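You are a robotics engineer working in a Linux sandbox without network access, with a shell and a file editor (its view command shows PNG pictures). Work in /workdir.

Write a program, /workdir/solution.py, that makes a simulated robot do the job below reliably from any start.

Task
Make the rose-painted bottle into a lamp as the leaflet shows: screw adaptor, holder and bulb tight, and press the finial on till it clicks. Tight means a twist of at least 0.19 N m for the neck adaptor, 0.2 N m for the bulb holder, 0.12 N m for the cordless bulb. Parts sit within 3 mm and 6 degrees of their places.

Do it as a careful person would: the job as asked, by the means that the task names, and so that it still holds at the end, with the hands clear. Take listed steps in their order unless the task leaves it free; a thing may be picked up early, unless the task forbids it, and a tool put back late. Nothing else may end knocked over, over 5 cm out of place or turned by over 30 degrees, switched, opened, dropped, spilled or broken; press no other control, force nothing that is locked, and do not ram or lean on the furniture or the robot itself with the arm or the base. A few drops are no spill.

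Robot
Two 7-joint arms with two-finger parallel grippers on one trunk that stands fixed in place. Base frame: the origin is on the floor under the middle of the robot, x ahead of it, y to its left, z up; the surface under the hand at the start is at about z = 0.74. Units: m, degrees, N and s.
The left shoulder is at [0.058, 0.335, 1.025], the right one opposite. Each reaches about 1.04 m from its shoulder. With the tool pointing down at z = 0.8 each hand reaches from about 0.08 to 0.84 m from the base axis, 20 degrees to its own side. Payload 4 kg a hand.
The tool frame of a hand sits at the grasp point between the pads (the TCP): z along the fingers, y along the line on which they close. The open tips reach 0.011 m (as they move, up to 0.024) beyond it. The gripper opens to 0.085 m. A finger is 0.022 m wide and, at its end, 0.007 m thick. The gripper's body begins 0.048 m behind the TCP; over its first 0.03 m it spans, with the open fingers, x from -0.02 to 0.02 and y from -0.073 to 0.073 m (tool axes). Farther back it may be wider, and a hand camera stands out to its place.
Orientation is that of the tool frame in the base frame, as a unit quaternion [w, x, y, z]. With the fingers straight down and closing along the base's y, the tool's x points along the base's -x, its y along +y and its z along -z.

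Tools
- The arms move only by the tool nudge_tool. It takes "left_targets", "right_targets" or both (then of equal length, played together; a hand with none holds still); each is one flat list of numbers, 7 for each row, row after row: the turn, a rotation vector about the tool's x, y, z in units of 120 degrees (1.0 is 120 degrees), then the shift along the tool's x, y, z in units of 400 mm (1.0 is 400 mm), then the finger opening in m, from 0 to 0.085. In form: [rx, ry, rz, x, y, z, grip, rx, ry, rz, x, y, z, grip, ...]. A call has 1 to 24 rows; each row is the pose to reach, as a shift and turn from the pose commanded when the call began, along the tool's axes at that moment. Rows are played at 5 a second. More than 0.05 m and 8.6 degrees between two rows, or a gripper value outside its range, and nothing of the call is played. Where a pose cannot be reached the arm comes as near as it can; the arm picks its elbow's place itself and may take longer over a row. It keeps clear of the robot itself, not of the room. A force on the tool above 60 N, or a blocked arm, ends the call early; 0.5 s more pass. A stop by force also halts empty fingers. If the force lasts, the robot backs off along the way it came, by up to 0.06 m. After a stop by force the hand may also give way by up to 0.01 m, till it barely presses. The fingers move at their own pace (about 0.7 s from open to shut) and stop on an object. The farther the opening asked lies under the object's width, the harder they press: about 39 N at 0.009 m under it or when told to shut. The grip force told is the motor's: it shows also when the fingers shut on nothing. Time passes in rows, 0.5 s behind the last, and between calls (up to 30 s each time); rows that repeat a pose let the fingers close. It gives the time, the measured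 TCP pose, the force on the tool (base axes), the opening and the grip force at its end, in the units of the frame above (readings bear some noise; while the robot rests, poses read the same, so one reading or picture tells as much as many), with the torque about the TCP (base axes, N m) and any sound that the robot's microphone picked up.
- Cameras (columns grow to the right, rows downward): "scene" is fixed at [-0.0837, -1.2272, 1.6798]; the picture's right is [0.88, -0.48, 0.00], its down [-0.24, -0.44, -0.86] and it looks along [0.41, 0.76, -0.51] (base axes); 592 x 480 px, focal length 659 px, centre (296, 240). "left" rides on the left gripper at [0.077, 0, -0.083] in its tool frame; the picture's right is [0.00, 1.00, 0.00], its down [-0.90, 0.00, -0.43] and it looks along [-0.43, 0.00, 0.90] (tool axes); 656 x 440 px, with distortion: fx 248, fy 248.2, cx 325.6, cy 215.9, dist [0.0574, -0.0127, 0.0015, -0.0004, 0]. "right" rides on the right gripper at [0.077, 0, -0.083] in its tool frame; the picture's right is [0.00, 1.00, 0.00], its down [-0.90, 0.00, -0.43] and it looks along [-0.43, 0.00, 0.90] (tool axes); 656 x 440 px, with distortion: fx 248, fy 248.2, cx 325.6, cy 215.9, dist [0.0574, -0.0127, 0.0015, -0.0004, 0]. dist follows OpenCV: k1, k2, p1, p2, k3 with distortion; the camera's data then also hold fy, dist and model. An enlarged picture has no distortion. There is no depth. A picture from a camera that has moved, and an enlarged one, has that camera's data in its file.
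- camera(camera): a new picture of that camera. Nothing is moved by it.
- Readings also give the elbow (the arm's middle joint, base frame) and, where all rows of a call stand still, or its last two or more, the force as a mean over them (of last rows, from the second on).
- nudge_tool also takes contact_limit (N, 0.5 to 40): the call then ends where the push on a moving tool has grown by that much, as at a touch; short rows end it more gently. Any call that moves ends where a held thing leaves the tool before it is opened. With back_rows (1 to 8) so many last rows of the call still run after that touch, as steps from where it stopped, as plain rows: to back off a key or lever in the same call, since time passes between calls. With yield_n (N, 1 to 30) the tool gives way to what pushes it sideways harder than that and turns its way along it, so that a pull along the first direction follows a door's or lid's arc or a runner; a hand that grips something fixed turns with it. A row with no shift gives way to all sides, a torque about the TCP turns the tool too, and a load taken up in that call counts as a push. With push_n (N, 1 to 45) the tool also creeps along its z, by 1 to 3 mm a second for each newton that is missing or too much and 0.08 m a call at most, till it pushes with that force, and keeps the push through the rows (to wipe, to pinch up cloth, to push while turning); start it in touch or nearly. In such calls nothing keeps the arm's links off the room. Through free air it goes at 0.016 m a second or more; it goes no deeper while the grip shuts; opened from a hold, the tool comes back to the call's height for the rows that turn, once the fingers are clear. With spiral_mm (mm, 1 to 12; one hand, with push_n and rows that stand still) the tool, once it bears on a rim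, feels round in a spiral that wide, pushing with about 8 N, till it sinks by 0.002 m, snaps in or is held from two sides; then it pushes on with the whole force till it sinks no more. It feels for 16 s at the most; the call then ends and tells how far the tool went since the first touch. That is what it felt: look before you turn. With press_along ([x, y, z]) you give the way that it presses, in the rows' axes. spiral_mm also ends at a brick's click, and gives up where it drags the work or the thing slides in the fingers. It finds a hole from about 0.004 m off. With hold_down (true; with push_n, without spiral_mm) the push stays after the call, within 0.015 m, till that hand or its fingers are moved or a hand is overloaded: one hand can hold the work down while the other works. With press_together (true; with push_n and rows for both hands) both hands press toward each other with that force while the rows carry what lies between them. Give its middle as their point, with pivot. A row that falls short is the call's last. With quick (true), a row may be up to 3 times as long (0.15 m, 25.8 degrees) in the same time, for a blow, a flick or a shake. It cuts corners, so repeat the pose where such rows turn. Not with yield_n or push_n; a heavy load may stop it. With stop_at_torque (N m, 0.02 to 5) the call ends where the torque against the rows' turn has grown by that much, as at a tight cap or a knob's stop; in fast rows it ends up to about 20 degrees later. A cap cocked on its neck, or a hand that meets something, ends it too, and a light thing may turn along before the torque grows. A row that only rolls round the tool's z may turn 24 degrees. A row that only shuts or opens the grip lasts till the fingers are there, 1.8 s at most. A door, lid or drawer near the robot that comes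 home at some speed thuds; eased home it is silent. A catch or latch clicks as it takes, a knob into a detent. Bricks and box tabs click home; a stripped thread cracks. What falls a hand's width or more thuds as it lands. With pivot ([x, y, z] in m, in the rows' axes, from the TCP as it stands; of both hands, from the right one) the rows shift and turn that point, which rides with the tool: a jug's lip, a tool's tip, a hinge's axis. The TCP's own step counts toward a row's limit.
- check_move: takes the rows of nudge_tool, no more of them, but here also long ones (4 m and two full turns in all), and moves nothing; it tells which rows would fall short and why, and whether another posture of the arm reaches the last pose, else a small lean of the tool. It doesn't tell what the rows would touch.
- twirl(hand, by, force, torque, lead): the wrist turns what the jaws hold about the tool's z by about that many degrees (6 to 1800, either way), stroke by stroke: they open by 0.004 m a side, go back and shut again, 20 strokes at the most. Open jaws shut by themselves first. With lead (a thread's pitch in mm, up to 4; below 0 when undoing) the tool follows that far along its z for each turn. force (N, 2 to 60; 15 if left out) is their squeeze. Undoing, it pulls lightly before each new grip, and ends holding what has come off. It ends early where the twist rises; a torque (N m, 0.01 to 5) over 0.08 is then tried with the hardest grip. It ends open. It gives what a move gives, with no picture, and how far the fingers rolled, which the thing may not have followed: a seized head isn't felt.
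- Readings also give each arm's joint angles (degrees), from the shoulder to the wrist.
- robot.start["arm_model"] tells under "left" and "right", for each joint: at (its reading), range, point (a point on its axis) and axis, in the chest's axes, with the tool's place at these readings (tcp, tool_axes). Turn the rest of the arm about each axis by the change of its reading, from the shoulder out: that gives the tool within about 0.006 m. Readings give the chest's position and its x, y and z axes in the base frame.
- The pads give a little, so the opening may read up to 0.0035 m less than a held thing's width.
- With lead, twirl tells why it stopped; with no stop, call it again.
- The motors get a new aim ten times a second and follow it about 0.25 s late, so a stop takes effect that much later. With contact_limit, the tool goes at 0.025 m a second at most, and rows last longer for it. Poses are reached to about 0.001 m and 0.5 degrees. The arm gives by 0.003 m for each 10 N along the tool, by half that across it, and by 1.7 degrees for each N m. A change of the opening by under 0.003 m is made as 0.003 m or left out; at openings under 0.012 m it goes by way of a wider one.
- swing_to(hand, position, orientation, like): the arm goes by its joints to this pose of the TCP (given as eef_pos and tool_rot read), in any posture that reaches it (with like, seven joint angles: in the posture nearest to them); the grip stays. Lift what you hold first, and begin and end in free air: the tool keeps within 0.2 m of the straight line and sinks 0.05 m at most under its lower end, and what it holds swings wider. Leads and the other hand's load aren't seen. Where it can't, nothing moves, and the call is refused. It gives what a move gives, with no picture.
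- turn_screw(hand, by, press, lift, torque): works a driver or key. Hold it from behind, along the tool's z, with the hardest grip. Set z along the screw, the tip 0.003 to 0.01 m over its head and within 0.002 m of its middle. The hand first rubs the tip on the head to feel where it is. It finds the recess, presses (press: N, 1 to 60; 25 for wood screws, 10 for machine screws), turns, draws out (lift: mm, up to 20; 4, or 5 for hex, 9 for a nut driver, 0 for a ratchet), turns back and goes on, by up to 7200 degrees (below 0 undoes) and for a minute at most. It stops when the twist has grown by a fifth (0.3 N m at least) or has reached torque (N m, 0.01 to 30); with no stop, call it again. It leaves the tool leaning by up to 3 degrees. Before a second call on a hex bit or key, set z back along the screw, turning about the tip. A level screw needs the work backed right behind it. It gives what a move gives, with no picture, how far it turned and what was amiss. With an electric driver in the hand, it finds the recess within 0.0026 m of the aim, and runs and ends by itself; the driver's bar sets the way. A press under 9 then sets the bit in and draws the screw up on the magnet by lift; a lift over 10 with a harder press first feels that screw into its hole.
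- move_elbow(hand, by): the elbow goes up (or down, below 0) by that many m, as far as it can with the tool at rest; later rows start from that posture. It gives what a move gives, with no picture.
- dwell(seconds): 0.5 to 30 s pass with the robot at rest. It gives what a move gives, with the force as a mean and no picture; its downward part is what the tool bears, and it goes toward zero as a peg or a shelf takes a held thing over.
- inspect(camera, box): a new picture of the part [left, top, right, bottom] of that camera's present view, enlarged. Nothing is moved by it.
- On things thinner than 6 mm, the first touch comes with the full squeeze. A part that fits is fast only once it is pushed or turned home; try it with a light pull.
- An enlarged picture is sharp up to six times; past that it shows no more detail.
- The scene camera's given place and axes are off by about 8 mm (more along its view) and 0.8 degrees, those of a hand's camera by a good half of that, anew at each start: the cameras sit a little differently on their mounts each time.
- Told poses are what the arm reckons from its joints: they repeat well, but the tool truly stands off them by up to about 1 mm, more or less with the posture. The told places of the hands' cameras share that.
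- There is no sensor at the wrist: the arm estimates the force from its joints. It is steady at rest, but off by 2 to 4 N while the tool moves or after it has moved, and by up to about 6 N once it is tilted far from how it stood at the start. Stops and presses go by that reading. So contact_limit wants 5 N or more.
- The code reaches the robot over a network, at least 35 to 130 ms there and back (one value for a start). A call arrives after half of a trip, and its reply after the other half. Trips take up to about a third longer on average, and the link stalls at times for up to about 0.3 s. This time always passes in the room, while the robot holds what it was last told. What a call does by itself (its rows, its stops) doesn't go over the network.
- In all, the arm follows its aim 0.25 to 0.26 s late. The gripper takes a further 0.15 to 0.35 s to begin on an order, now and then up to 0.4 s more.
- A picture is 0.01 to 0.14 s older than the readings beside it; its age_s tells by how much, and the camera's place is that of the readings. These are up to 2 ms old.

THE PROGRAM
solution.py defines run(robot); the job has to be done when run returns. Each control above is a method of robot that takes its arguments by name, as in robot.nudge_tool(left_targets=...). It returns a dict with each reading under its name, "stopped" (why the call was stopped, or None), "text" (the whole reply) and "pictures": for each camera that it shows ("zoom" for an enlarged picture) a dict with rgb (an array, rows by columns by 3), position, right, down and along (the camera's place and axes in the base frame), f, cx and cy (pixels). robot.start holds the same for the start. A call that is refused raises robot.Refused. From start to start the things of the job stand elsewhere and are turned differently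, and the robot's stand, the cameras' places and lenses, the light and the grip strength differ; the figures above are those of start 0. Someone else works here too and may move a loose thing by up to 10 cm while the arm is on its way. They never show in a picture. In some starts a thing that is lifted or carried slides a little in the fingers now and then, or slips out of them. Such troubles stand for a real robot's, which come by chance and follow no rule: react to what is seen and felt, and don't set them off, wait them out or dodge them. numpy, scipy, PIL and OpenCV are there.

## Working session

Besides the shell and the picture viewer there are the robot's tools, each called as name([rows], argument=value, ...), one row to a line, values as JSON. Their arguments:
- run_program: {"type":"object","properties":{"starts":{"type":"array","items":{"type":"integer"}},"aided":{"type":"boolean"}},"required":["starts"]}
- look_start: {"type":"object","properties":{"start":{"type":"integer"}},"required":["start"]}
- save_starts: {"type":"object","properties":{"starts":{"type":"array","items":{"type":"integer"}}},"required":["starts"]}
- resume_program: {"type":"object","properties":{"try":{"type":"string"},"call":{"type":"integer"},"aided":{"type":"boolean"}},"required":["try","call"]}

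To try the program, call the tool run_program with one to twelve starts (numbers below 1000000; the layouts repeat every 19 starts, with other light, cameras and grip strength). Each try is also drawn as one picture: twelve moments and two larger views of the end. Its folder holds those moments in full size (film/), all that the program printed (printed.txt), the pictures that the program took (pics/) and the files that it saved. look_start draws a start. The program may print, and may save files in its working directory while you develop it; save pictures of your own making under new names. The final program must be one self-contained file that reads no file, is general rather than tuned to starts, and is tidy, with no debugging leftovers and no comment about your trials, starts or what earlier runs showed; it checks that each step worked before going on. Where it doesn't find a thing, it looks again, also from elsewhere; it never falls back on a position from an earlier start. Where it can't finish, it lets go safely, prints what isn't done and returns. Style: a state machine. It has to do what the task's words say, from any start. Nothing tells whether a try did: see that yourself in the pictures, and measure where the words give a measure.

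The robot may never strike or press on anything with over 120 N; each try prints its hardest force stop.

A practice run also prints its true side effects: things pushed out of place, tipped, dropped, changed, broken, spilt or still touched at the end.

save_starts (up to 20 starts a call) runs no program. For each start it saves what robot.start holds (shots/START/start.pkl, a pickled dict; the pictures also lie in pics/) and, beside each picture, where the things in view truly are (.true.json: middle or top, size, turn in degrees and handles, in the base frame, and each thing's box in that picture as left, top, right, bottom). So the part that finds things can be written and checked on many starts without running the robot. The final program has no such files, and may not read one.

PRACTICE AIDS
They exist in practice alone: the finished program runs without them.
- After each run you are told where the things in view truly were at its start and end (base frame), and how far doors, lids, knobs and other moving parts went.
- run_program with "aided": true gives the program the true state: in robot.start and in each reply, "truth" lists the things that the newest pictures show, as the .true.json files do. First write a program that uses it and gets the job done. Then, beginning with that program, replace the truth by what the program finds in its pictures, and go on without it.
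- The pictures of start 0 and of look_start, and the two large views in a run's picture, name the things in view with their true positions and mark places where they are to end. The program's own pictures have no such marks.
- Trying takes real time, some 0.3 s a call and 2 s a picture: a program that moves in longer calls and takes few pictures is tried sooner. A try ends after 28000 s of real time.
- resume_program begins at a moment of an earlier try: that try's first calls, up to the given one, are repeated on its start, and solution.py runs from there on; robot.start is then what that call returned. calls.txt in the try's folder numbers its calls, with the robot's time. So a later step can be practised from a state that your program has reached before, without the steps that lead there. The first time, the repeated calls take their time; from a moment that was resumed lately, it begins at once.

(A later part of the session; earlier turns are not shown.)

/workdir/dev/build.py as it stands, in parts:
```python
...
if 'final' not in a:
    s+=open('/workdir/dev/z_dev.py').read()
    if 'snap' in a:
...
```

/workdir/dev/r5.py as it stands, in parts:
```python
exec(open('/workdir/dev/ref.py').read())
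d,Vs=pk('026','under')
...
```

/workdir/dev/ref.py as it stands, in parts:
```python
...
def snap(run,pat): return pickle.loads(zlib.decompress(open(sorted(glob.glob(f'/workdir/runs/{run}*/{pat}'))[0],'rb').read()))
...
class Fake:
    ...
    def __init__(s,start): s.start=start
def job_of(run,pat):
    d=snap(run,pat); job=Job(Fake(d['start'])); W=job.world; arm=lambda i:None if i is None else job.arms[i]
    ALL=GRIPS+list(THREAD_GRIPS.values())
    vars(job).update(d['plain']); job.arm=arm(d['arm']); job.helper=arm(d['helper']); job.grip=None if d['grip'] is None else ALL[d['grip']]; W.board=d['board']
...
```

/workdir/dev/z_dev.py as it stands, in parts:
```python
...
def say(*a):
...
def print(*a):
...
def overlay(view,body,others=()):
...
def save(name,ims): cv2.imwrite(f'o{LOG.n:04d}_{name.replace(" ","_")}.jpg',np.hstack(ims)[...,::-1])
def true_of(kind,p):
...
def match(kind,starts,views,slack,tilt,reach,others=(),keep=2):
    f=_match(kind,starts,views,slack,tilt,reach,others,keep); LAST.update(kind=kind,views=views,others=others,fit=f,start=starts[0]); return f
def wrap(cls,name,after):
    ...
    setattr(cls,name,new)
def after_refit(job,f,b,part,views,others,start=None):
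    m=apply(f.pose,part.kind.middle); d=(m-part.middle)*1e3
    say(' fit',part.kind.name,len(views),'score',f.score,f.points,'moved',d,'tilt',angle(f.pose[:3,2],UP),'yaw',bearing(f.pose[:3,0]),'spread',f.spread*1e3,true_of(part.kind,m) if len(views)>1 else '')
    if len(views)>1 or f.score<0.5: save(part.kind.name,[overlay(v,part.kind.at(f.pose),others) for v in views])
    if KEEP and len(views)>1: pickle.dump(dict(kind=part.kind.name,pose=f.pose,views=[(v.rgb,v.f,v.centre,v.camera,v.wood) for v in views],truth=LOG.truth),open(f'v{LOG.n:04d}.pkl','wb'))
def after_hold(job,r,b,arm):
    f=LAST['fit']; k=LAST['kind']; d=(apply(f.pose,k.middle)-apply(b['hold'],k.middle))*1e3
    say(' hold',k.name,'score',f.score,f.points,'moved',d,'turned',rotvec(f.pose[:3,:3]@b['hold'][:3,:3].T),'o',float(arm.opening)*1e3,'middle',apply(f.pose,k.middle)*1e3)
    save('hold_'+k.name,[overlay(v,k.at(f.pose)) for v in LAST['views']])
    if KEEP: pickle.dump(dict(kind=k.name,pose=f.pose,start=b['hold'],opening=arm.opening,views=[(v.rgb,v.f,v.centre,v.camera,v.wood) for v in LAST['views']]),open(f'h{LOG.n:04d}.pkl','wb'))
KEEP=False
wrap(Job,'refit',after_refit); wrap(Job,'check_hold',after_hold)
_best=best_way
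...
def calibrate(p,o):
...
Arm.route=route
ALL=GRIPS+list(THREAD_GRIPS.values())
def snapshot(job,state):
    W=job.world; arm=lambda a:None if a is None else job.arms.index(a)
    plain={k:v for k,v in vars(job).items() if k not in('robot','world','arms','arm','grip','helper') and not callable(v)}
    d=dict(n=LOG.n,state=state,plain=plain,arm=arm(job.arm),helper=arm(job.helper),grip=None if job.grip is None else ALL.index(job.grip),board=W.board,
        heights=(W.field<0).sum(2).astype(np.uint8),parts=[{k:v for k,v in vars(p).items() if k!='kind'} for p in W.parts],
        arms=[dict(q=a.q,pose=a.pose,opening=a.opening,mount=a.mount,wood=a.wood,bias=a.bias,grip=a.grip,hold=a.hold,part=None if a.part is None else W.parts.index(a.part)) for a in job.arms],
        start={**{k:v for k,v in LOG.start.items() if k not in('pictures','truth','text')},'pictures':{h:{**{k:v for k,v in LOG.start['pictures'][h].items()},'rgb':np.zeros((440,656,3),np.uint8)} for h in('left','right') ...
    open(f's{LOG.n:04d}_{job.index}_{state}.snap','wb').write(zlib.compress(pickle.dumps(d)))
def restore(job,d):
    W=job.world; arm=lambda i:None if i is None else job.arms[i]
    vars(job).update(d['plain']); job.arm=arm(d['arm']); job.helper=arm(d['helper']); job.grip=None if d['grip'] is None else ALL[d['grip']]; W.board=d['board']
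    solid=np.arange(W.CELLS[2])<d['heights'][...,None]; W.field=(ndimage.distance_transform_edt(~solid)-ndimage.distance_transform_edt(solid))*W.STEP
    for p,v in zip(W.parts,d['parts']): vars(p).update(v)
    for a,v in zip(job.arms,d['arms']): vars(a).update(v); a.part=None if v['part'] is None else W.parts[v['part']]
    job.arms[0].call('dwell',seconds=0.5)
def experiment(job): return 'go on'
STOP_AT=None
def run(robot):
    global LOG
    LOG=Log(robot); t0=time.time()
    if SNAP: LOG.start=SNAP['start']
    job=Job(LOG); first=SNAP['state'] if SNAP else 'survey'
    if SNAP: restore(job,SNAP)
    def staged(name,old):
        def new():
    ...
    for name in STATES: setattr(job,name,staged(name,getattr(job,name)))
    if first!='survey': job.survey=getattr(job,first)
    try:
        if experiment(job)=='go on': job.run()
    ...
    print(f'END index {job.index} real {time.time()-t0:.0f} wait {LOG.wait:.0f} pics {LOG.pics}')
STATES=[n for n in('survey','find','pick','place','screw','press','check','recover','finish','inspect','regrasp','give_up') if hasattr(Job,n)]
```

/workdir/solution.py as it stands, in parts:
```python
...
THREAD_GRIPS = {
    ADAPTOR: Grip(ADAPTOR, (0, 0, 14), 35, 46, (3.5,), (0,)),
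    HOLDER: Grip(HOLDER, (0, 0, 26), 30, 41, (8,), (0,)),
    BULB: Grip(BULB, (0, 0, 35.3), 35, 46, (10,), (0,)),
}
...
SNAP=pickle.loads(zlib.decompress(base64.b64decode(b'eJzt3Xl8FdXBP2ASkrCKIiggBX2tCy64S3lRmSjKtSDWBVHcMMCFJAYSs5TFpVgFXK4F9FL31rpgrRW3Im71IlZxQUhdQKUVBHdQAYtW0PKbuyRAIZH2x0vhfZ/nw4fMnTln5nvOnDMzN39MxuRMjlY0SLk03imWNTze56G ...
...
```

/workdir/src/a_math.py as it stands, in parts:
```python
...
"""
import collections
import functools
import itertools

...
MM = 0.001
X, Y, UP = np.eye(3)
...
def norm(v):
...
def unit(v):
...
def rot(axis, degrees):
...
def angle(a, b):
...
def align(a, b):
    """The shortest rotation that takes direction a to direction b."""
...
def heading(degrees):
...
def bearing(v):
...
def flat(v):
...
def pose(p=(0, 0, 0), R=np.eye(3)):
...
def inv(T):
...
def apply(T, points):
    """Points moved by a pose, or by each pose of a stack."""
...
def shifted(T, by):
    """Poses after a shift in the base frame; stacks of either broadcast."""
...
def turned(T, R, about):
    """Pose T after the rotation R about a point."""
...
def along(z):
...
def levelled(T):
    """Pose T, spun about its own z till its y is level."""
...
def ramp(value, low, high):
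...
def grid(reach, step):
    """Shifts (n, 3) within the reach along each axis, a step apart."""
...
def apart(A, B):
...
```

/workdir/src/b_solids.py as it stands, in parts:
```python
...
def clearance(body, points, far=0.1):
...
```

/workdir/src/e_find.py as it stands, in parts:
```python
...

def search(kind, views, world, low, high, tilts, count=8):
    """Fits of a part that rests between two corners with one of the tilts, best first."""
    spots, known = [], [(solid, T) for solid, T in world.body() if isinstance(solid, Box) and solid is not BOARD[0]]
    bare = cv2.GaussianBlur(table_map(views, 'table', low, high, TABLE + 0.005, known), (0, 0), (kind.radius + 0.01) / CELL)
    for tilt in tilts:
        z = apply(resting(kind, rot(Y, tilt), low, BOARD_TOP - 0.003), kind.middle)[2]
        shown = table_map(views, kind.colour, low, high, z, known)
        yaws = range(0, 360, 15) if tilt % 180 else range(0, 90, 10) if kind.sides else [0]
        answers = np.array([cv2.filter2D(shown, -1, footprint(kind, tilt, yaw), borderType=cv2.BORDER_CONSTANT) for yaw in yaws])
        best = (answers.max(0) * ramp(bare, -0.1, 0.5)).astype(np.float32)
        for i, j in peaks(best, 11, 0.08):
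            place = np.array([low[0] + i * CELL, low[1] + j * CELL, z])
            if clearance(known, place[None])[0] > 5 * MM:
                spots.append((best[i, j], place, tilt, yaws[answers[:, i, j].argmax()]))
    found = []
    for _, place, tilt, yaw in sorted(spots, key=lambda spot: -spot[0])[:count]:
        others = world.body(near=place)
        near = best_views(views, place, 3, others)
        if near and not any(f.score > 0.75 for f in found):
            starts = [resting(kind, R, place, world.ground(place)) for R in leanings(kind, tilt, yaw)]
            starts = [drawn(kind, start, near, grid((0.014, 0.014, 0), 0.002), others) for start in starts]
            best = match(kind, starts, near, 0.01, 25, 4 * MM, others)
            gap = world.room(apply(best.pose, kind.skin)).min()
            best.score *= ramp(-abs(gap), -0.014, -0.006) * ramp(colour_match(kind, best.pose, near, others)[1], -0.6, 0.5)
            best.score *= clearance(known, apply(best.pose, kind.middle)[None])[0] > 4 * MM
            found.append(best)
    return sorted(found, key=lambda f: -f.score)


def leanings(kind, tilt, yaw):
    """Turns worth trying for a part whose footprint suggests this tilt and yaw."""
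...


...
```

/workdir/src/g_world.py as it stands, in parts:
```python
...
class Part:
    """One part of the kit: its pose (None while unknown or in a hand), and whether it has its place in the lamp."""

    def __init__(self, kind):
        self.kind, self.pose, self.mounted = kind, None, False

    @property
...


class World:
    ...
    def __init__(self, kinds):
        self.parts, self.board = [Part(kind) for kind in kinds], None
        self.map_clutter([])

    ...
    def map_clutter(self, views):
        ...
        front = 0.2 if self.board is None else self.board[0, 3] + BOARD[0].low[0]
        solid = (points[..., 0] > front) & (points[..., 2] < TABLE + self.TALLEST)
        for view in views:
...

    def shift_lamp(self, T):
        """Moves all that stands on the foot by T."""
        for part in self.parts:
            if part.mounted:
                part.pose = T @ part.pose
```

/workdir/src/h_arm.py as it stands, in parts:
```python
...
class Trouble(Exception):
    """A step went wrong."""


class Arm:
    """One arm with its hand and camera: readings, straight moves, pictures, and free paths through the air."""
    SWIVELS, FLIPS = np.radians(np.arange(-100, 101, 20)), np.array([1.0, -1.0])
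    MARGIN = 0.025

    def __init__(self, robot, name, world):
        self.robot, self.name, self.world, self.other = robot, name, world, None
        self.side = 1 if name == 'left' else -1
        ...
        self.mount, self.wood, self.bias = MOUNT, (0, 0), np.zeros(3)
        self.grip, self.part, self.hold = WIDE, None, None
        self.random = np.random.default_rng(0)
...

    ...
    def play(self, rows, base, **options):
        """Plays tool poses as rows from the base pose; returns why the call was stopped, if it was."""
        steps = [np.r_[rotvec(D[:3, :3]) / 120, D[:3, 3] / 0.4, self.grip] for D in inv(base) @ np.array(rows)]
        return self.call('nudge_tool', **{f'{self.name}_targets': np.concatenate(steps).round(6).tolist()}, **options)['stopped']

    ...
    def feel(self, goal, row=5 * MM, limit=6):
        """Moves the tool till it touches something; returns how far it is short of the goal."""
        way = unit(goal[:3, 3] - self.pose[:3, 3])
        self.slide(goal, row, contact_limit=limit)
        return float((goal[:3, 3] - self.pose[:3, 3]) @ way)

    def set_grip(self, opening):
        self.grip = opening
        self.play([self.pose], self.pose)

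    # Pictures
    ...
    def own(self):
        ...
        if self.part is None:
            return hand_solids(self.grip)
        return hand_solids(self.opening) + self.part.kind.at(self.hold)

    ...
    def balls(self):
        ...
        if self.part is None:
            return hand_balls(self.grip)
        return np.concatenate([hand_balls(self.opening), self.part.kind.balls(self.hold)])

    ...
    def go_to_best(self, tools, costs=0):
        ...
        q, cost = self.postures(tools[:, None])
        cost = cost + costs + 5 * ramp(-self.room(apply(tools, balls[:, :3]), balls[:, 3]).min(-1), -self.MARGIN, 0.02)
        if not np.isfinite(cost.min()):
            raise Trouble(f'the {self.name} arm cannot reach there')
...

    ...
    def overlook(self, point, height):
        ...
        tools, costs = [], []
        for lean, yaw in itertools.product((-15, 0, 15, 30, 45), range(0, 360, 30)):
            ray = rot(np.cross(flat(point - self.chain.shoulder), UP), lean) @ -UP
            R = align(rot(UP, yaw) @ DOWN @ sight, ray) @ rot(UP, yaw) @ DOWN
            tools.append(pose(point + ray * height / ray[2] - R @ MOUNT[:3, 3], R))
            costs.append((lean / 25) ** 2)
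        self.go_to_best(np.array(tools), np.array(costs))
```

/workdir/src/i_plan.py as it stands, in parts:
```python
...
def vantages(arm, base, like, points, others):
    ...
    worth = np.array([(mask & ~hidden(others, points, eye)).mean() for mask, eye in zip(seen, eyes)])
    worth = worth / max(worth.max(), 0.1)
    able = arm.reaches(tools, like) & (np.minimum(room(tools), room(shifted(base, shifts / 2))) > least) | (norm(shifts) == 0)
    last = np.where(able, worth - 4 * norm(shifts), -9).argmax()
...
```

```bash
cd /workdir; python - <<'E'
def sub(f,a,b,n=1):
    s=open(f).read(); assert a in s,(f,a); open(f,'w').write(s.replace(a,b) if n==0 else s.replace(a,b,n))
f='src/h_arm.py'
sub(f,'''    """A step went wrong."""
''','''    """A step went wrong."""


class Lost(Trouble):
    """A part is not where it was."""

    def __init__(self, part):
        super().__init__(f'the {part.kind.name} is not where it was')
        self.part = part
''')
sub(f,"self.grip, self.part, self.hold = WIDE, None, None","self.asked, self.grip, self.part, self.hold = WIDE, None, None, None")
sub(f,"D[:3, 3] / 0.4, self.grip]","D[:3, 3] / 0.4, self.asked]")
sub(f,'''        way = unit(goal[:3, 3] - self.pose[:3, 3])
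        self.slide(goal, row, contact_limit=limit)
        return float((goal[:3, 3] - self.pose[:3, 3]) @ way)

    def set_grip(self, opening):
        self.grip = opening
        self.play([self.pose], self.pose)
''','''        way, free = unit(goal[:3, 3] - self.pose[:3, 3]), self.force
        for _ in range(3):
            stopped = self.slide(goal, row, contact_limit=limit)
            short = float((goal[:3, 3] - self.pose[:3, 3]) @ way)
            if self.dropped():
                raise Trouble('it slipped out of the hand')
            if not stopped or short < MM or (free - self.force) @ way > limit / 2:
                break
        return short

    # The hand

    def set_opening(self, opening):
        self.asked = opening
        self.play([self.pose], self.pose)

    def pinches(self):
        """Whether the shut fingers stand as far apart as the grasp is wide."""
        return -min(8 * MM, 0.7 * self.grip.width) < self.opening - self.grip.width < 3 * MM

    def dropped(self):
        return self.part is not None and not self.pinches()

    def take(self, grip, tool):
        """Comes down the tool's axis to a grasp and shuts the hand."""
        self.travel(tool @ along(-min(grip.stand_off, apart(self.pose, tool)[0])), self.q)
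        self.grip = grip
        if self.feel(tool) > 2 * MM:
            raise Trouble('the hand meets something')
        if apart(self.pose, tool)[0] > 0.4 * MM:
            self.slide(tool)
        self.set_opening(0.0)
        print('grasp', self.opening / MM, self.force)
        if not self.pinches():
            raise Trouble('the grasp missed')

    def let_go(self):
        """Opens the hand and draws it back from its grasp."""
        grip, self.grip, self.part = self.grip, None, None
        self.set_opening(grip.opening)
        self.slide(self.pose @ along(-grip.stand_off), row=0.015)
''')
sub(f,"return hand_solids(self.grip)\n","return hand_solids(self.asked)\n")
sub(f,"return hand_balls(self.grip)\n","return hand_balls(self.asked)\n")
sub(f,'''        cost = cost + costs + 5 * ramp(-self.room(apply(tools, balls[:, :3]), balls[:, 3]).min(-1), -self.MARGIN, 0.02)
''','''        room = self.room(apply(tools, balls[:, :3]), balls[:, 3]).min(-1)
        cost = cost + costs + np.where(room > 0.01, 5 * ramp(-room, -2 * self.MARGIN, 0), np.inf)
''')
sub(f,'''        for lean, yaw in itertools.product((-15, 0, 15, 30, 45), range(0, 360, 30)):''','''        for higher, lean, yaw in itertools.product((0, 0.1), (-15, 0, 15, 30, 45), range(0, 360, 30)):''')
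sub(f,'''ray * height / ray[2] - R @ MOUNT[:3, 3], R))
            costs.append((lean / 25) ** 2)''','''ray * (height + higher) / ray[2] - R @ MOUNT[:3, 3], R))
            costs.append((lean / 25) ** 2 + 30 * higher)''')
f='src/g_world.py'
sub(f,'''        self.parts, self.board = [Part(kind) for kind in kinds], None
''','''        self.parts, self.board, self.field = [Part(kind) for kind in kinds], None, -1
''')
sub(f,'''solid = (points[..., 0] > front) & (points[..., 2] < TABLE + self.TALLEST)''','''solid = (self.field < 0) & (points[..., 0] > front) & (points[..., 2] < TABLE + self.TALLEST)''')
sub(f,'''    """One part of the kit: its pose (None while unknown or in a hand), and whether it has its place in the lamp."""

    def __init__(self, kind):
        self.kind, self.pose, self.mounted = kind, None, False
''','''    """One part of the kit: its pose (None while unknown or in a hand), whether it has its place in the lamp,
    and where to look for it first."""

    def __init__(self, kind):
        self.kind, self.pose, self.mounted, self.hint = kind, None, False, None
''')
sub(f,'''    def shift_lamp(self, T):
        """Moves all that stands on the foot by T."""
        for part in self.parts:
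            if part.mounted:
                part.pose = T @ part.pose
''','''    def free_spots(self, near, count=3):
        """Places on the board with the most room round them, not far from a point."""
        spots = apply(self.board, grid((0.1, 0.28, 0), 0.02))
        room = np.minimum(clearance(self.body()[1:], spots + 0.015 * UP, 0.2), self.clutter(spots))
        return spots[np.argsort(0.08 * norm(flat(spots - near)) - np.minimum(room, 0.09) - 0.1 * room)[:count]]

    def relocate(self, part, T):
        """Takes over a measured pose. The lamp moves as a whole and stays upright."""
        if not part.mounted:
            part.pose = T if part.kind.sides else levelled(T)
            return
        spin = bearing((T @ inv(part.pose))[:3, 0]) if part.kind.sides else 0
        change = shifted(turned(np.eye(4), rot(UP, spin), part.middle), apply(T, part.kind.middle) - part.middle)
        for other in self.parts:
            if other.mounted:
                other.pose = change @ other.pose
''')
f='src/i_plan.py'
sub(f,'''    worth = worth / max(worth.max(), 0.1)
''','''    worth = worth / max(worth.max(), 0.1) + arm.random.uniform(0, 0.05, len(worth))
''')
E
cat > src/j_job.py <<'E'
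# ---------------------------------------------------------------- the job

class Step:
    """One step of the leaflet: a part, the kind it goes on, its seat there (mm), how far above the seat it begins to enter
    and comes to rest by itself (mm), the yaws it may have, and its thread if it has one."""

    def __init__(self, kind, on, seat, rise, rest=0.0, yaws=ROUND, thread=None, turn=0):
        self.kind, self.on, self.rise, self.rest, self.yaws, self.thread = kind, on, rise * MM, rest * MM, yaws, thread
        self.seat = pose(R=rot(UP, turn)) @ pose(np.array(seat) * MM)


Thread = collections.namedtuple('Thread', 'pitch twist grip')

STEPS = [
    Step(BOTTLE, FOOT, (0, 0, 12), 16),
    Step(ADAPTOR, BOTTLE, (0, 0, 137), 13, 6, thread=Thread(3.0, 0.34, Grip(ADAPTOR, (0, 0, 14), 35, 46, (3.5,), (0,), stand_off=0.075))),
    Step(DISH, ADAPTOR, (0, 0, 17), 63),
    Step(BLACK_BEAD, ADAPTOR, (0, 0, 25.5), 54.5),
    Step(WHITE_BEAD, ADAPTOR, (0, 0, 38.5), 41.5),
    Step(BLACK_BEAD, ADAPTOR, (0, 0, 51.5), 28.5),
    Step(BASE, ADAPTOR, (0, 0, 64.5), 15.5),
    Step(HOLDER, ADAPTOR, (0, 0, 68), 12, 6, thread=Thread(1.5, 0.34, Grip(HOLDER, (0, 0, 26), 30, 41, (8,), (0,)))),
    Step(BULB, HOLDER, (0, 0, 23), 11, 8, thread=Thread(2.8, 0.24, Grip(BULB, (0, 0, 35.3), 35, 46, (10,), (0,)))),
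    *(Step(PANEL, BASE, (36.15, 0, 3.5), 14.1, yaws=TWO_WAYS, turn=turn) for turn in SQUARE),
    Step(ROOF, BASE, (0, 0, 84.5), 7, yaws=SQUARE),
    Step(FINIAL, ROOF, (0, 0, 33), 8, 6),
]
# The tilts at which each kind may rest on the table, the usual one first.
RESTS = {FOOT: [0], BOTTLE: [0, 90], ROOF: [0, 155], BASE: [0, 180], ADAPTOR: [101, 0], DISH: [0], HOLDER: [0, 90, 180],
         BULB: [72, 0], WHITE_BEAD: [0, 90], BLACK_BEAD: [0, 90], FINIAL: [90, 0], PANEL: [90]}
SURVEY = [(0.42, 0.08), (0.66, 0.1), (0.64, 0.36), (0.4, 0.34)]
STEADY_GRIP = Grip(BOTTLE, (0, 0, 65), 58, 85, (20,), (75, 90), stand_off=0.07)
PRESS_GRIP = Grip(FINIAL, (0, 0, 28), 0, 0, (1,), (0,))
PATIENCE = 9
SEEN = 0.35


class Job:
    """The state machine. Each state is a method that returns the next one."""

    def __init__(self, robot):
        self.robot = robot
        self.world = World([step.kind for step in STEPS] + [FOOT])
        self.arms = [Arm(robot, name, self.world) for name in ('right', 'left')]
        self.arms[0].other, self.arms[1].other = self.arms[::-1]
        self.arm, self.index, self.troubles, self.missing, self.tried = self.arms[0], 0, 0, None, []

    def run(self):
        state = self.survey
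        while state:
            try:
                state = state()
            except (Trouble, self.robot.Refused, ValueError) as trouble:
                print(f'step {self.index + 1}: {trouble}')
                self.troubles += 1
                self.missing = trouble.part if isinstance(trouble, Lost) else self.missing
                state = self.recover if self.troubles < PATIENCE else self.give_up

    @property
    def step(self):
        return STEPS[self.index]

    @property
    def part(self):
        return self.world.parts[self.index]

    @property
    def mate(self):
        return self.first(self.step.on)

    def first(self, kind):
        return next(part for part in self.world.parts if part.kind is kind)

    def seats(self, above=2 * MM):
        """The poses that the part of this step may have, a little above where it comes to rest in the lamp."""
        seat = self.mate.pose @ self.step.seat @ along(self.step.rest + above)
        return np.array([seat @ pose(R=rot(UP, yaw)) for yaw in self.step.yaws])

    # States

    def survey(self):
        """Calibrates the hand cameras, and finds board, parts and clutter."""
        world, views = self.world, []
        for arm in self.arms:
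            arm.other.park()
            trust, own = 0, []
            for point in self.survey_points(arm):
                arm.overlook(point, 0.43)
                if trust < 0.88:
                    mount, hue, score = calibrate(arm.shoot((140, 205, 510, 440)), arm.opening)
                    if score > trust:
                        arm.mount, grey, trust = mount, hue, score
                own.append(arm.look())
            arm.wood = wood_hue(own, grey)
            for view in own:
                view.wood = arm.wood
            views += own
        board = find_board(views, (0.15, -0.65), (0.9, 0.65))
        if board.score < 0.55:
            raise Trouble('the rack with the panels is not to be seen')
        world.board = board.pose
        for part, slot in zip((part for part in world.parts if part.kind is PANEL), RACK):
            part.pose = world.board @ slot
        for least, kind in itertools.product((0.65, 0.42), RESTS):
            for part in world.parts:
                if part.kind is kind and part.pose is None:
                    self.spot(part, views, RESTS[kind][:2 if kind is BOTTLE else 1], least)
        world.map_clutter(views)
        return self.pick

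    def find(self):
        """Looks for a missing part, first round its last place and then all over the table."""
        part, views = self.missing, []
        if part.mounted:
            return self.find_lamp
        hint, part.pose = part.hint if part.pose is None else part.middle, None
        arms = sorted((arm for arm in self.arms if not arm.part), key=lambda arm: 0 if hint is None else -arm.side * hint[1])
        if hint is not None:
            views += self.look_round(arms[0], flat(hint) + TABLE * UP)
            self.spot(part, views, RESTS[part.kind], 0.55, hint)
        for arm in arms:
            if part.pose is None:
                arm.other.park()
                for point in self.survey_points(arm):
                    arm.overlook(point, 0.4)
                    views.append(arm.look())
                self.spot(part, views, RESTS[part.kind], 0.55 if arm is not arms[-1] else 0.4)
        part.hint = hint
        if part.pose is None:
            raise Trouble(f'the {part.kind.name} is nowhere to be seen')
        self.world.map_clutter(views)
        self.missing = None
        return self.recover

    def find_lamp(self):
        """Measures anew where the lamp stands, by its foot."""
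        foot, arm = self.first(FOOT), self.arm.other if self.arm.part else self.arm
        views, loose = self.look_round(arm, foot.middle), World([])
        loose.board, loose.parts = self.world.board, [part for part in self.world.parts if not part.mounted]
        found = search(FOOT, views, loose, foot.middle - 0.22, foot.middle + 0.22, [0])
        if found and found[0].score > 0.3:
            self.world.relocate(foot, found[0].pose)
        self.missing = None
        return self.recover

    def pick(self):
        """Looks closely at the part of this step, takes it and lifts it."""
        part = self.part
        for needed in (self.mate, part):
            if needed.pose is None:
                raise Lost(needed)
        self.first(FOOT).mounted = True
        way = self.way(self.arms, 0.3)
        arm = self.arm = way.arm
        arm.other.park()
        for _ in range(3):
            arm.set_opening(way.grip.opening)
            planned = part.pose @ way.tool
            self.locate(arm, part, planned @ along(-STAND_OFF), way.q)
            way = self.way([arm], 2.0)
            distance, turn = apart(planned, part.pose @ way.tool)
            if distance < 0.025 and turn < 25 and way.grip.opening == arm.asked:
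                break
        tool = part.pose @ way.tool
        if turn >= 25:
            arm.travel(tool @ along(-STAND_OFF), way.q)
        arm.set_opening(way.grip.opening)
        self.tried.append(tool)
        arm.take(way.grip, tool)
        arm.part, arm.hold, part.pose = part, inv(arm.pose) @ part.pose, None
        self.lift(arm)
        self.check_hold(arm)
        return self.place

    def place(self):
        """Brings the part over its place, lines it up there and lowers it till it rests."""
        arm, part, step, mate = self.arm, self.part, self.step, self.mate
        q, cost = place_costs(arm, arm.grip, self.seats(5 * MM) @ inv(arm.hold), step.rise + HOVER, True, 0.3)
        if not np.isfinite(cost.min()):
            return self.set_down
        seat, planned = step.seat @ pose(R=rot(UP, step.yaws[cost.argmin()])), arm.hold

        def over(height, aside=np.zeros(3)):
            return shifted(mate.pose @ seat @ along(height) @ inv(arm.hold), aside)

        def height():
            return (inv(mate.pose @ seat) @ arm.pose @ arm.hold)[2, 3]

        sight = self.sight_shade if part.kind is ROOF else self.sight_mate
        aim = sight(arm, over(step.rise + HOVER), q[cost.argmin()])
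        arm.move(over(step.rise + HOVER, aim))
        self.check_hold(arm)
        distance, turn = apart(planned, arm.hold)
        if distance > 4 * MM or turn > 6:
            return self.place
        for aside in aim + self.pecks():
            arm.move(over(step.rise + 3 * MM, aside), within=0.25 * MM)
            arm.feel(over(step.rise - 4 * MM, aside), row=MM)
            print('entry', height() / MM, step.rise / MM, arm.force)
            if height() < max(step.rise - 2.5 * MM, step.rest + 4 * MM):
                break
            arm.move(over(step.rise + 4 * MM, aside))
        else:
            raise Trouble('it does not enter')
        if aim.any():
            arm.move(over(step.rise - 4 * MM, aside - aim))
        if height() > step.rest + 8 * MM:
            arm.feel(over(step.rest + 3 * MM, aside - aim))
        arm.feel(over(step.rest - 4 * MM, aside - aim), row=MM)
        print('rest', height() / MM, step.rest / MM, arm.force)
        if abs(height() - step.rest) > 4 * MM:
            raise Trouble('it does not go home')
        part.pose, part.mounted = mate.pose @ seat @ along(step.rest), True
        arm.let_go()
        return self.fasten()

    def fasten(self):
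        return self.screw if self.step.thread else self.press if self.part.kind is FINIAL else self.check

    def screw(self):
        """Takes the part from above and twirls it tight, while the other hand steadies the bottle."""
        part, (pitch, twist, grip) = self.part, self.step.thread
        way = self.from_above(grip)
        arm = way.arm
        self.steady(arm.other)
        self.locate(arm, part, part.pose @ way.tool @ along(-0.025), way.q)
        arm.take(grip, part.pose @ way.tool)
        tight = False
        for _ in range(6):
            reply = arm.call('twirl', hand=arm.name, by=1080, force=25, torque=twist, lead=pitch)
            tight = 'twist' in (reply['stopped'] or '') and reply['fingers rolled'] < 45
            if tight:
                break
        arm.let_go()
        arm.other.let_go()
        if not tight:
            raise Trouble('it does not come tight')
        part.pose = self.mate.pose @ self.step.seat
        return self.check

    def press(self):
        """Presses the finial down with the shut fingertips, harder and harder, till it clicks."""
        part = self.part
        way = self.from_above(PRESS_GRIP)
        arm = way.arm
        self.locate(arm, part, part.pose @ way.tool @ along(-0.015), way.q)
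        tool = part.pose @ way.tool
        arm.move(tool @ along(-4 * MM), within=0.5 * MM)
        arm.grip = PRESS_GRIP
        arm.feel(tool @ along(0.012), row=MM)
        for force in (15, 25, 35, 45):
            reply = arm.call('nudge_tool', **{f'{arm.name}_targets': [0.0] * 7 * 10}, push_n=force)
            print('press', force, arm.pose[:3, 3] / MM, arm.force, reply['text'])
            if 'click' in reply['text']:
                break
        arm.let_go()
        part.pose = self.mate.pose @ self.step.seat
        return self.check

    def check(self):
        """Looks whether the part sits in its place."""
        part, arm = self.part, self.arm

        def seated(found):
            off = apply(inv(part.pose), found.pose[:3, 3])
            print('check', found.score, off / MM, angle(found.pose[:3, 2], UP))
            return found.score > SEEN and norm(off[:2]) < 4 * MM and abs(off[2]) < 3 * MM and angle(found.pose[:3, 2], UP) < 6

        found = self.refit(part, [arm.look(apply(part.pose, part.kind.skin))])
        if not seated(found):
            found = self.refit(part, self.views(arm, part, arm.pose, arm.q))
            if not seated(found):
                part.mounted = False
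                if found.score <= SEEN:
                    raise Lost(part)
                part.pose = found.pose
                raise Trouble('it does not sit in its place')
        self.index, self.troubles, self.tried = self.index + 1, 0, []
        return self.pick if self.index < len(STEPS) else self.finish

    def set_down(self):
        """Stands the part on a free place of the board, to be taken anew."""
        arm, part = self.arm, self.arm.part
        rests = self.rests(arm.pose[:3, 3])
        q, cost = place_costs(arm, arm.grip, rests @ inv(arm.hold), LIFT, True, 0.3)
        if not np.isfinite(cost.min()):
            raise Trouble('no way to set it down')
        arm.travel(shifted(rests[cost.argmin()], LIFT * UP) @ inv(arm.hold), q[cost.argmin()])
        self.check_hold(arm)
        arm.move(shifted(rests[cost.argmin()], 0.01 * UP) @ inv(arm.hold))
        arm.feel(shifted(arm.pose, -0.02 * UP), row=2 * MM)
        part.pose = arm.pose @ arm.hold
        arm.let_go()
        self.troubles += 1
        return self.pick if self.troubles < PATIENCE else self.give_up

    def recover(self):
        """Frees the hands, and decides where to go on."""
        if self.world.board is None:
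            return self.survey
        for arm in (self.arm, self.arm.other):
            self.withdraw(arm)
        if self.missing:
            return self.find
        if self.arm.part:
            return self.place if self.troubles % 4 else self.set_down
        return self.fasten() if self.part.mounted else self.pick

    def give_up(self):
        """Puts down what is in the hand, and tells what is left."""
        for action in (lambda: self.withdraw(self.arm), lambda: self.withdraw(self.arm.other), lambda: self.arm.part and self.set_down()):
            with contextlib.suppress(Trouble, self.robot.Refused, ValueError):
                action()
        print('Not done:', ', '.join(step.kind.name for step in STEPS[self.index:]))
        return self.finish

    def finish(self):
        for arm in self.arms:
            with contextlib.suppress(Trouble, self.robot.Refused):
                arm.park()

    # Looking

    def survey_points(self, arm):
        """Points of the table to look at; after a trouble they are other ones."""
        jitter = flat(arm.random.uniform(-0.06, 0.06, 3)) * (self.troubles > 0)
        return [np.array([x, y * arm.side, TABLE]) + jitter for x, y in SURVEY]

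    def look_round(self, arm, point):
        """Wide views of the table round a point."""
        arm.other.park()
        views, first = [], arm.random.uniform(0, 120)
        for k in range(3):
            with contextlib.suppress(Trouble):
                arm.overlook(point + 0.07 * heading(first + 120 * k), 0.3)
                views.append(arm.look())
        return views

    def spot(self, part, views, tilts, least, near=None):
        """Searches the views for a part, near a point or all over the table."""
        middle, reach = (self.world.board[:3, 3] + 0.045 * X, np.array([0.315, 0.58, 0])) if near is None else (near, 0.2)
        for tilt in tilts if views else ():
            found = search(part.kind, views, self.world, middle - reach, middle + reach, [tilt])
            if found and found[0].score > least:
                best, least = found[0].pose, found[0].score + 0.03
                part.hint = apply(best, part.kind.middle)
                if least > 0.8:
                    break
        else:
            best = locals().get('best')
        part.pose = best

    def views(self, arm, part, base, like, points=None):
        """Two close views of a part from near a tool pose."""
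        others, views = self.world.body([part], part.middle), []
        if points is None:
            skin = part.kind.skin
            points = apply(part.pose, skin[skin[:, 2] > part.kind.height - 0.04] if part.mounted and arm.part else skin)
            points = points[clearance(others, points) > -MM]
        points = points[::1 + len(points) // 100]
        for tool in vantages(arm, base, like, points, others):
            arm.travel(tool, like)
            views.append(arm.look(points))
        return views

    def locate(self, arm, part, base, like):
        """Measures a part's pose anew."""
        found = self.refit(part, self.views(arm, part, base, like))
        if found.score < SEEN:
            raise Lost(part)
        self.world.relocate(part, found.pose)

    def refit(self, part, views):
        """The best fit of a part near its last pose."""
        kind, start, others = part.kind, part.pose, self.world.body([part], part.middle)
        if part.mounted:
            lean = 3 if kind in (PANEL, ROOF) else 0.4
            slack, tilt, reach = 2 * MM, (lean, lean, 5), (6 * MM, 6 * MM, 6 * MM)
            starts = [start @ pose(R=rot(UP, yaw)) for yaw in (range(-42, 45, 6) if kind is BASE else [0])]
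            starts += [start @ pose(R=rot(Y, a)) for a in (-3, 3) if kind is PANEL]
        else:
            slack, tilt, reach = 4 * MM, 12, (0.012, 0.012, 0)
            starts = [turned(start, rot(axis, a), part.middle) for axis in (X, Y, UP) for a in (-15, 15)] + [start]
        found = match(kind, [start], views, slack, tilt, 3 * MM, others)
        if found.score < 0.7:
            starts = [drawn(kind, T, views, grid(reach, 0.0015), others) for T in starts]
            found = better(found, match(kind, starts, views, slack, tilt, 2 * MM, others), 0.03)
        if not part.mounted and angle(found.pose[:3, 2], UP) < 6:
            upright = turned(found.pose, align(found.pose[:3, 2], UP), apply(found.pose, kind.middle))
            found = better(match(kind, [upright], views, slack, (0.05, 0.05, 5), MM, others), found, 0.04)
        return found

    def sight_mate(self, arm, base, like):
        """Measures the part that takes the held one; returns how far aside of the seat to aim."""
        self.locate(arm, self.mate, base, like)
        return np.zeros(3)

    def sight_shade(self, arm, base, like):
        """Measures the lamp by its bulb and its leaning panels; returns how far aside of the seat their opening is best entered."""
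        bulb, panels = self.first(BULB), [part for part in self.world.parts if part.kind is PANEL]
        rims = [apply(panel.pose, PANEL.skin[PANEL.skin[:, 2] > 0.08]) for panel in panels]
        views = self.views(arm, bulb, base, like, np.concatenate(rims + [apply(bulb.pose, BULB.skin[BULB.skin[:, 2] > 0.035])]))
        found = self.refit(bulb, views)
        if found.score < SEEN:
            raise Lost(bulb)
        self.world.relocate(bulb, found.pose)
        leans, spins = [np.zeros(3)], []
        for panel in panels:
            found, out = self.refit(panel, views), panel.pose[:3, 0]
            if found.score > SEEN:
                leans.append(out * (out @ (apply(found.pose, 2 * PANEL.middle) - apply(panel.pose, 2 * PANEL.middle))))
                spins.append(bearing((found.pose @ inv(panel.pose))[:3, 0]))
        print('shade', np.array(leans) / MM, spins)
        self.world.relocate(self.mate, self.mate.pose @ pose(R=rot(UP, np.median(spins or [0]))))
        return np.sum(leans, 0) / 4

    def check_hold(self, arm):
        """Measures how the part lies in the hand; it may have slid between the pads."""
        if arm.dropped():
            raise Trouble('it slipped out of the hand')
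        kind, views = arm.part.kind, [arm.look_at_load()]
        found = match(kind, [arm.hold], views, (1.5 * MM, MM, MM), (2, 6, 2), 2 * MM)
        if found.score < 0.8:
            pads = UP * (tip(arm.opening) - 5 * MM)
            starts = [drawn(kind, turned(arm.hold, rot(Y, a), pads), views, grid((0.009, 0, 0.009), 0.0015)) for a in range(-30, 31, 10)]
            found = better(found, match(kind, starts, views, (3 * MM, MM, 3 * MM), (2, 8, 2), 2 * MM), 0.06)
        if found.score < SEEN:
            raise Trouble('it is not seen in the hand')
        arm.hold = found.pose

    # Handling

    def rests(self, near):
        """Poses for the part of this step on free places of the board."""
        R = rot(Y, 90) if self.part.kind is PANEL else np.eye(3)
        return np.array([resting(self.part.kind, rot(UP, yaw) @ R, spot, BOARD_TOP + 2 * MM)
                         for spot in self.world.free_spots(near) for yaw in ROUND])

    def way(self, arms, haste):
        """The best way to bring the part of this step to the lamp, or else to a free place on the way there."""
        way = best_way(arms, self.part, self.seats(), self.step.rise + HOVER, haste, self.tried)
        if way.arm is None and self.troubles:
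            way = best_way(arms, self.part, self.rests(self.mate.middle), HOVER, haste, self.tried)
        if way.arm is None:
            raise Lost(self.part)
        return way

    def lift(self, arm):
        """Lifts the held part straight up, clear of the table or of its place in the lamp."""
        below = apply(inv(self.seats(0)[0]), (arm.pose @ arm.hold)[:3, 3])
        rise = self.step.rise + HOVER - self.step.rest - below[2] if norm(below[:2]) < 0.02 else LIFT
        arm.move(shifted(arm.pose, max(rise, 0) * UP), row=0.015)

    def pecks(self):
        """Shifts at which to try to enter a part; the more trouble it gave, the wider they are."""
        ring = [0.7 * MM * (1 + self.troubles % 4) * heading(a + 30 * self.troubles) for a in range(0, 360, 60)]
        return np.array([np.zeros(3)] + ring * (self.troubles > 0))

    def withdraw(self, arm):
        """Draws a hand back from what it touches, with its part if it still has it."""
        if arm.dropped():
            part, T, seats = arm.part, arm.pose @ arm.hold, self.seats(0)
            arm.let_go()
            part.hint = T[:3, 3]
            if norm(flat(T[:3, 3] - seats[0, :3, 3])) < 5 * MM:
                part.pose, part.mounted = min(seats, key=lambda seat: apart(seat, T)[1]), True
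            else:
                self.missing = part
        elif arm.part:
            if arm.room(apply(arm.pose @ arm.hold, arm.part.kind.skin), 0, False).min() < 5 * MM:
                self.lift(arm)
        elif arm.grip:
            arm.let_go()

    def from_above(self, grip):
        """Brings the better hand over the mounted part of this step, for a grasp along its axis."""
        part, tools, ways = self.part, grip.choices[0][:, 0], []
        for arm in self.arms:
            q, cost = place_costs(arm, grip, part.pose @ tools, grip.stand_off - 0.02, haste=0.3, without=[part])
            sweep = (part.pose @ tools)[:, :3, :3] @ heading(75)
            cost = cost + (arm is not self.arm) + np.abs(q[:, 6]) / 200 - 0.4 * arm.side * sweep[:, 1]
            ways.append(Way(cost.min(), arm, grip, tools[cost.argmin()], q[cost.argmin()]))
        way = min(ways, key=lambda way: way.cost)
        if not np.isfinite(way.cost):
            raise Trouble('no hand reaches it from above')
        self.arm = way.arm
        way.arm.other.park()
        way.arm.set_opening(grip.opening)
        way.arm.travel(part.pose @ way.tool @ along(-grip.stand_off), way.q)
        return way

    def steady(self, arm):
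        """Holds the bottle from the side, so that it cannot turn or tip."""
        bottle, grip = self.first(BOTTLE), STEADY_GRIP
        tools = bottle.pose @ grip.choices[0].reshape(-1, 4, 4)
        q, cost = arm.postures(np.stack([tools @ along(-grip.stand_off), tools], 1))
        cost = cost + hand_cost(self.world, tools, grip, [bottle]) + np.tile(grip.choices[1], len(ROUND))
        cost = cost + 1.5 * (1 + arm.side * tools[:, 1, 2]) - 3 * tools[:, 2, 2]
        if not np.isfinite(cost.min()):
            raise Trouble('no way to steady the bottle')
        tool = tools[cost.argmin()]
        arm.set_opening(WIDE)
        found = self.refit(bottle, self.views(arm, bottle, tool @ along(-grip.stand_off), q[cost.argmin()]))
        if found.score < SEEN:
            raise Lost(bottle)
        arm.take(grip, shifted(tool, flat(apply(found.pose, grip.point) - apply(bottle.pose, grip.point))))


def run(robot):
    Job(robot).run()
E
python - <<'E'
def sub(f,a,b,n=1):
    s=open(f).read(); assert a in s,(f,a); open(f,'w').write(s.replace(a,b) if n==0 else s.replace(a,b,n))
sub('/workdir/src/a_math.py','import collections\n','import collections\nimport contextlib\n')
sub('/workdir/src/e_find.py','def search(kind','''def better(usual, other, margin):
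    """The usual fit, unless the other one scores more by a margin."""
    return other if other.score > usual.score + margin else usual


def search(kind''')
sub('/workdir/src/j_job.py','''        for tilt in tilts if views else ():
            found = search(part.kind, views, self.world, middle - reach, middle + reach, [tilt])
            if found and found[0].score > least:
                best, least = found[0].pose, found[0].score + 0.03
                part.hint = apply(best, part.kind.middle)
                if least > 0.8:
                    break
        else:
            best = locals().get('best')
        part.pose = best
''','''        best = Fit(None, least - 0.03)
        for tilt in tilts:
            if views and best.score < 0.75:
                best = better(best, search(part.kind, views, self.world, middle - reach, middle + reach, tilt), 0.03)
        part.pose = best.pose
''')
sub('/workdir/src/j_job.py','''foot.middle + 0.22, [0])
        if found and found[0].score > 0.3:
            self.world.relocate(foot, found[0].pose)''','''foot.middle + 0.22, 0)
        if found.score > SEEN:
            self.world.relocate(foot, found.pose)''')
sub('/workdir/src/e_find.py','''def search(kind, views, world, low, high, tilts, count=8):
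    """Fits of a part that rests between two corners with one of the tilts, best first."""''','''def search(kind, views, world, low, high, tilt, count=8):
    """The best fit of a part that rests between two corners with about this tilt."""''')
s=open('/workdir/src/e_find.py').read()
a=s.index('    for tilt in tilts:\n        z = apply(resting'); b=s.index('def leanings')
s=s[:a]+'''    z = apply(resting(kind, rot(Y, tilt), low, BOARD_TOP - 0.003), kind.middle)[2]
    shown = table_map(views, kind.colour, low, high, z, known)
    yaws = range(0, 360, 15) if tilt % 180 else range(0, 90, 10) if kind.sides else [0]
    answers = np.array([cv2.filter2D(shown, -1, footprint(kind, tilt, yaw), borderType=cv2.BORDER_CONSTANT) for yaw in yaws])
    for i, j in peaks((answers.max(0) * ramp(bare, -0.1, 0.5)).astype(np.float32), 11, 0.08):
        place = np.array([low[0] + i * CELL, low[1] + j * CELL, z])
        if clearance(known, place[None])[0] > 5 * MM:
            spots.append((place, yaws[answers[:, i, j].argmax()]))
    best = Fit(None)
    for place, yaw in spots[:count]:
        others = world.body(near=place)
        near = best_views(views, place, 3, others)
        if near and best.score < 0.75:
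            starts = [resting(kind, R, place, world.ground(place)) for R in leanings(kind, tilt, yaw)]
            starts = [drawn(kind, start, near, grid((0.014, 0.014, 0), 0.002), others) for start in starts]
            found = match(kind, starts, near, 0.01, 25, 4 * MM, others)
            gap = world.room(apply(found.pose, kind.skin)).min()
            found.score *= ramp(-abs(gap), -0.014, -0.006) * ramp(colour_match(kind, found.pose, near, others)[1], -0.6, 0.5)
            found.score *= clearance(known, apply(found.pose, kind.middle)[None])[0] > 4 * MM
            best = better(best, found, 0)
    return best


'''+s[b:]
open('/workdir/src/e_find.py','w').write(s)

f='/workdir/dev/z_dev.py'
sub(f,'''def after_refit(job,f,b,part,views,others,start=None):
''','''def after_refit(job,f,b,part,views):
    others=job.world.body([part],part.middle)
''')
sub(f,"true_of(part.kind,m) if len(views)>1 else ''","true_of(part.kind,m)")
sub(f,"if len(views)>1 or f.score<0.5: save(","save(")
sub(f,"if KEEP and len(views)>1: pickle.dump(dict(kind=part.kind.name,pose=f.pose,","if KEEP or f.score<0.5: pickle.dump(dict(kind=part.kind.name,pose=f.pose,start=part.pose,index=job.world.parts.index(part),poses=[(p.pose,p.mounted) for p in job.world.parts],board=job.world.board,own=[[(type(s).__name__,s.low,s.high,T) for s,T in v.own] for v in views],held=[(a.part.kind.name,a.hold) for a in job.arms if a.part],")
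sub(f,"open(f'v{LOG.n:04d}.pkl','wb')","open(f'v{LOG.n:04d}_{job.world.parts.index(part)}.pkl','wb')")
sub(f,"""    f=LAST['fit']; k=LAST['kind']; d=""","""    if arm.dropped(): return say(' hold DROPPED',float(arm.opening)*1e3)
    k=LAST['kind']; f=next((f for f in LAST['all'] if f.pose is arm.hold),LAST['fit']); d=""")
sub(f,"fit=f,start=starts[0]); return f","fit=f,start=starts[0],all=LAST.get('all',[])[-3:]+[f]); return f")
sub(f,"    if KEEP: pickle.dump(dict(kind=k.name","    if KEEP or f.score<0.6 or norm(d)>1.5: pickle.dump(dict(kind=k.name")
sub(f,"ALL=GRIPS+list(THREAD_GRIPS.values())","ALL=GRIPS+[s.thread.grip for s in STEPS if s.thread]+[STEADY_GRIP,PRESS_GRIP]")
sub(f,"if k not in('robot','world','arms','arm','grip','helper') and","if k not in('robot','world','arms','arm','missing') and")
sub(f,"helper=arm(job.helper),grip=None if job.grip is None else ALL.index(job.grip),","missing=None if job.missing is None else W.parts.index(job.missing),")
sub(f,"bias=a.bias,grip=a.grip,","bias=a.bias,asked=a.asked,grip=None if a.grip is None else ALL.index(a.grip),")
s=open(f).read(); a=s.index('def restore'); b=s.index('def experiment')
s=s[:a]+'''def restore(job,d):
    W=job.world
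    if 'helper' in d:
        for i,a in enumerate(d['arms']): a['asked']=a['grip']; a['grip']=d['grip']+(d['grip']>10) if a['part'] is not None else None
        for p,v in zip(W.parts,d['parts']):
            if v['pose'] is not None and p.kind in(PANEL,BASE): v['pose']=v['pose']@pose(R=rot(UP,90))
        d['parts'][-1]['mounted']=True; d['missing']=None
    vars(job).update(d['plain']); job.arm=job.arms[d['arm'] or 0]; W.board=d['board']; job.missing=None if d['missing'] is None else W.parts[d['missing']]
    solid=np.arange(W.CELLS[2])<d['heights'][...,None]; W.field=(ndimage.distance_transform_edt(~solid)-ndimage.distance_transform_edt(solid))*W.STEP
    for p,v in zip(W.parts,d['parts']): vars(p).update(v)
    for a,v in zip(job.arms,d['arms']): vars(a).update(v); a.part=None if v['part'] is None else W.parts[v['part']]; a.grip=None if v['grip'] is None else ALL[v['grip']]
'''+s[b:]
s=s.replace("    if SNAP: restore(job,SNAP)\n","    if SNAP: restore(job,SNAP); job.arms[0].call('dwell',seconds=0.5)\n")
s=s.replace("""            r=old()
""","""            try: r=old()
            except ValueError: say(traceback.format_exc()); raise
""")
s=s.replace("    if first!='survey': job.survey=getattr(job,first)\n","    if first!='survey': job.survey=getattr(job,first)\n")
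s=s.replace("'finish','inspect','regrasp','give_up'","'finish','find_lamp','set_down','give_up'")
s=s.replace("KEEP=False\nwrap","""_search=search
def search(kind,views,world,low,high,tilt,count=8):
    t0=time.time(); f=_search(kind,views,world,low,high,tilt,count)
    if world.parts and JOB[0].troubles or f.score<0.65:
        say(' search',kind.name,tilt,'score',float(f.score),None if f.pose is None else (apply(f.pose,kind.middle)*1e3,angle(f.pose[:3,2],UP)),'cpu',time.time()-t0)
        if f.pose is not None and JOB[0].troubles: save(f'search_{kind.name}_{tilt}',[overlay(v,kind.at(f.pose)) for v in views[-3:]])
    return f
JOB=[None]
KEEP=False
wrap""")
s=s.replace("job=Job(LOG); first","job=JOB[0]=Job(LOG); first")
open(f,'w').write(s)
s=open('/workdir/dev/ref.py').read(); a=s.index('def job_of')
z=open(f).read(); r=z[z.index('def restore'):z.index('def experiment')]
open('/workdir/dev/ref.py','w').write(s[:a]+"ALL=GRIPS+[s.thread.grip for s in STEPS if s.thread]+[STEADY_GRIP,PRESS_GRIP]\n"+r+"def job_of(run,pat):\n    d=snap(run,pat); job=Job(Fake(d['start'])); restore(job,d); return job\n")
E
cat > /tmp/t.py <<'E'
exec(open('/workdir/dev/ref.py').read())
job=job_of('025','s0520*')
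for g in ALL: print(g.kind.name,g.choices[0].shape)
print(job.arm.grip.kind.name,job.arm.pinches())
for i in range(9,13): print(np.abs(job.world.parts[i].pose[:3,3]-(job.first(BASE).pose@STEPS[i].seat)[:3,3]).max(), job.world.parts[i].pose[:3,0], STEPS[i].seat[:3,0]@job.first(BASE).pose[:3,:3].T)
print(job.world.free_spots(np.array([.5,0,.8])))
E
python /tmp/t.py
```

```text
bottle (24, 18, 4, 4)
bottle (24, 60, 4, 4)
neck adaptor (24, 207, 4, 4)
dish (24, 216, 4, 4)
black bead (24, 216, 4, 4)
white bead (24, 216, 4, 4)
shade base (4, 29, 4, 4)
shade base (4, 29, 4, 4)
bulb holder (24, 216, 4, 4)
bulb (24, 216, 4, 4)
panel (2, 46, 4, 4)
panel (2, 3, 4, 4)
roof (24, 47, 4, 4)
finial (24, 288, 4, 4)
neck adaptor (24, 3, 4, 4)
bulb holder (24, 3, 4, 4)
bulb (24, 3, 4, 4)
bottle (24, 6, 4, 4)
finial (24, 3, 4, 4)
roof True
1.1102230246251565e-16 [ 0.2195 -0.9756  0.0018] [-0.2195  0.9756 -0.0018]
1.1102230246251565e-16 [-0.9756 -0.2195 -0.0001] [-0.9756 -0.2195 -0.0001]
1.1102230246251565e-16 [-0.2195  0.9756 -0.0018] [ 0.2195 -0.9756  0.0018]
6.938893903907228e-18 [0.9756 0.2195 0.0001] [0.9756 0.2195 0.0001]
[[0.4856 0.1844 0.749 ]
 [0.5056 0.2045 0.749 ]
 [0.5456 0.2245 0.749 ]]
```

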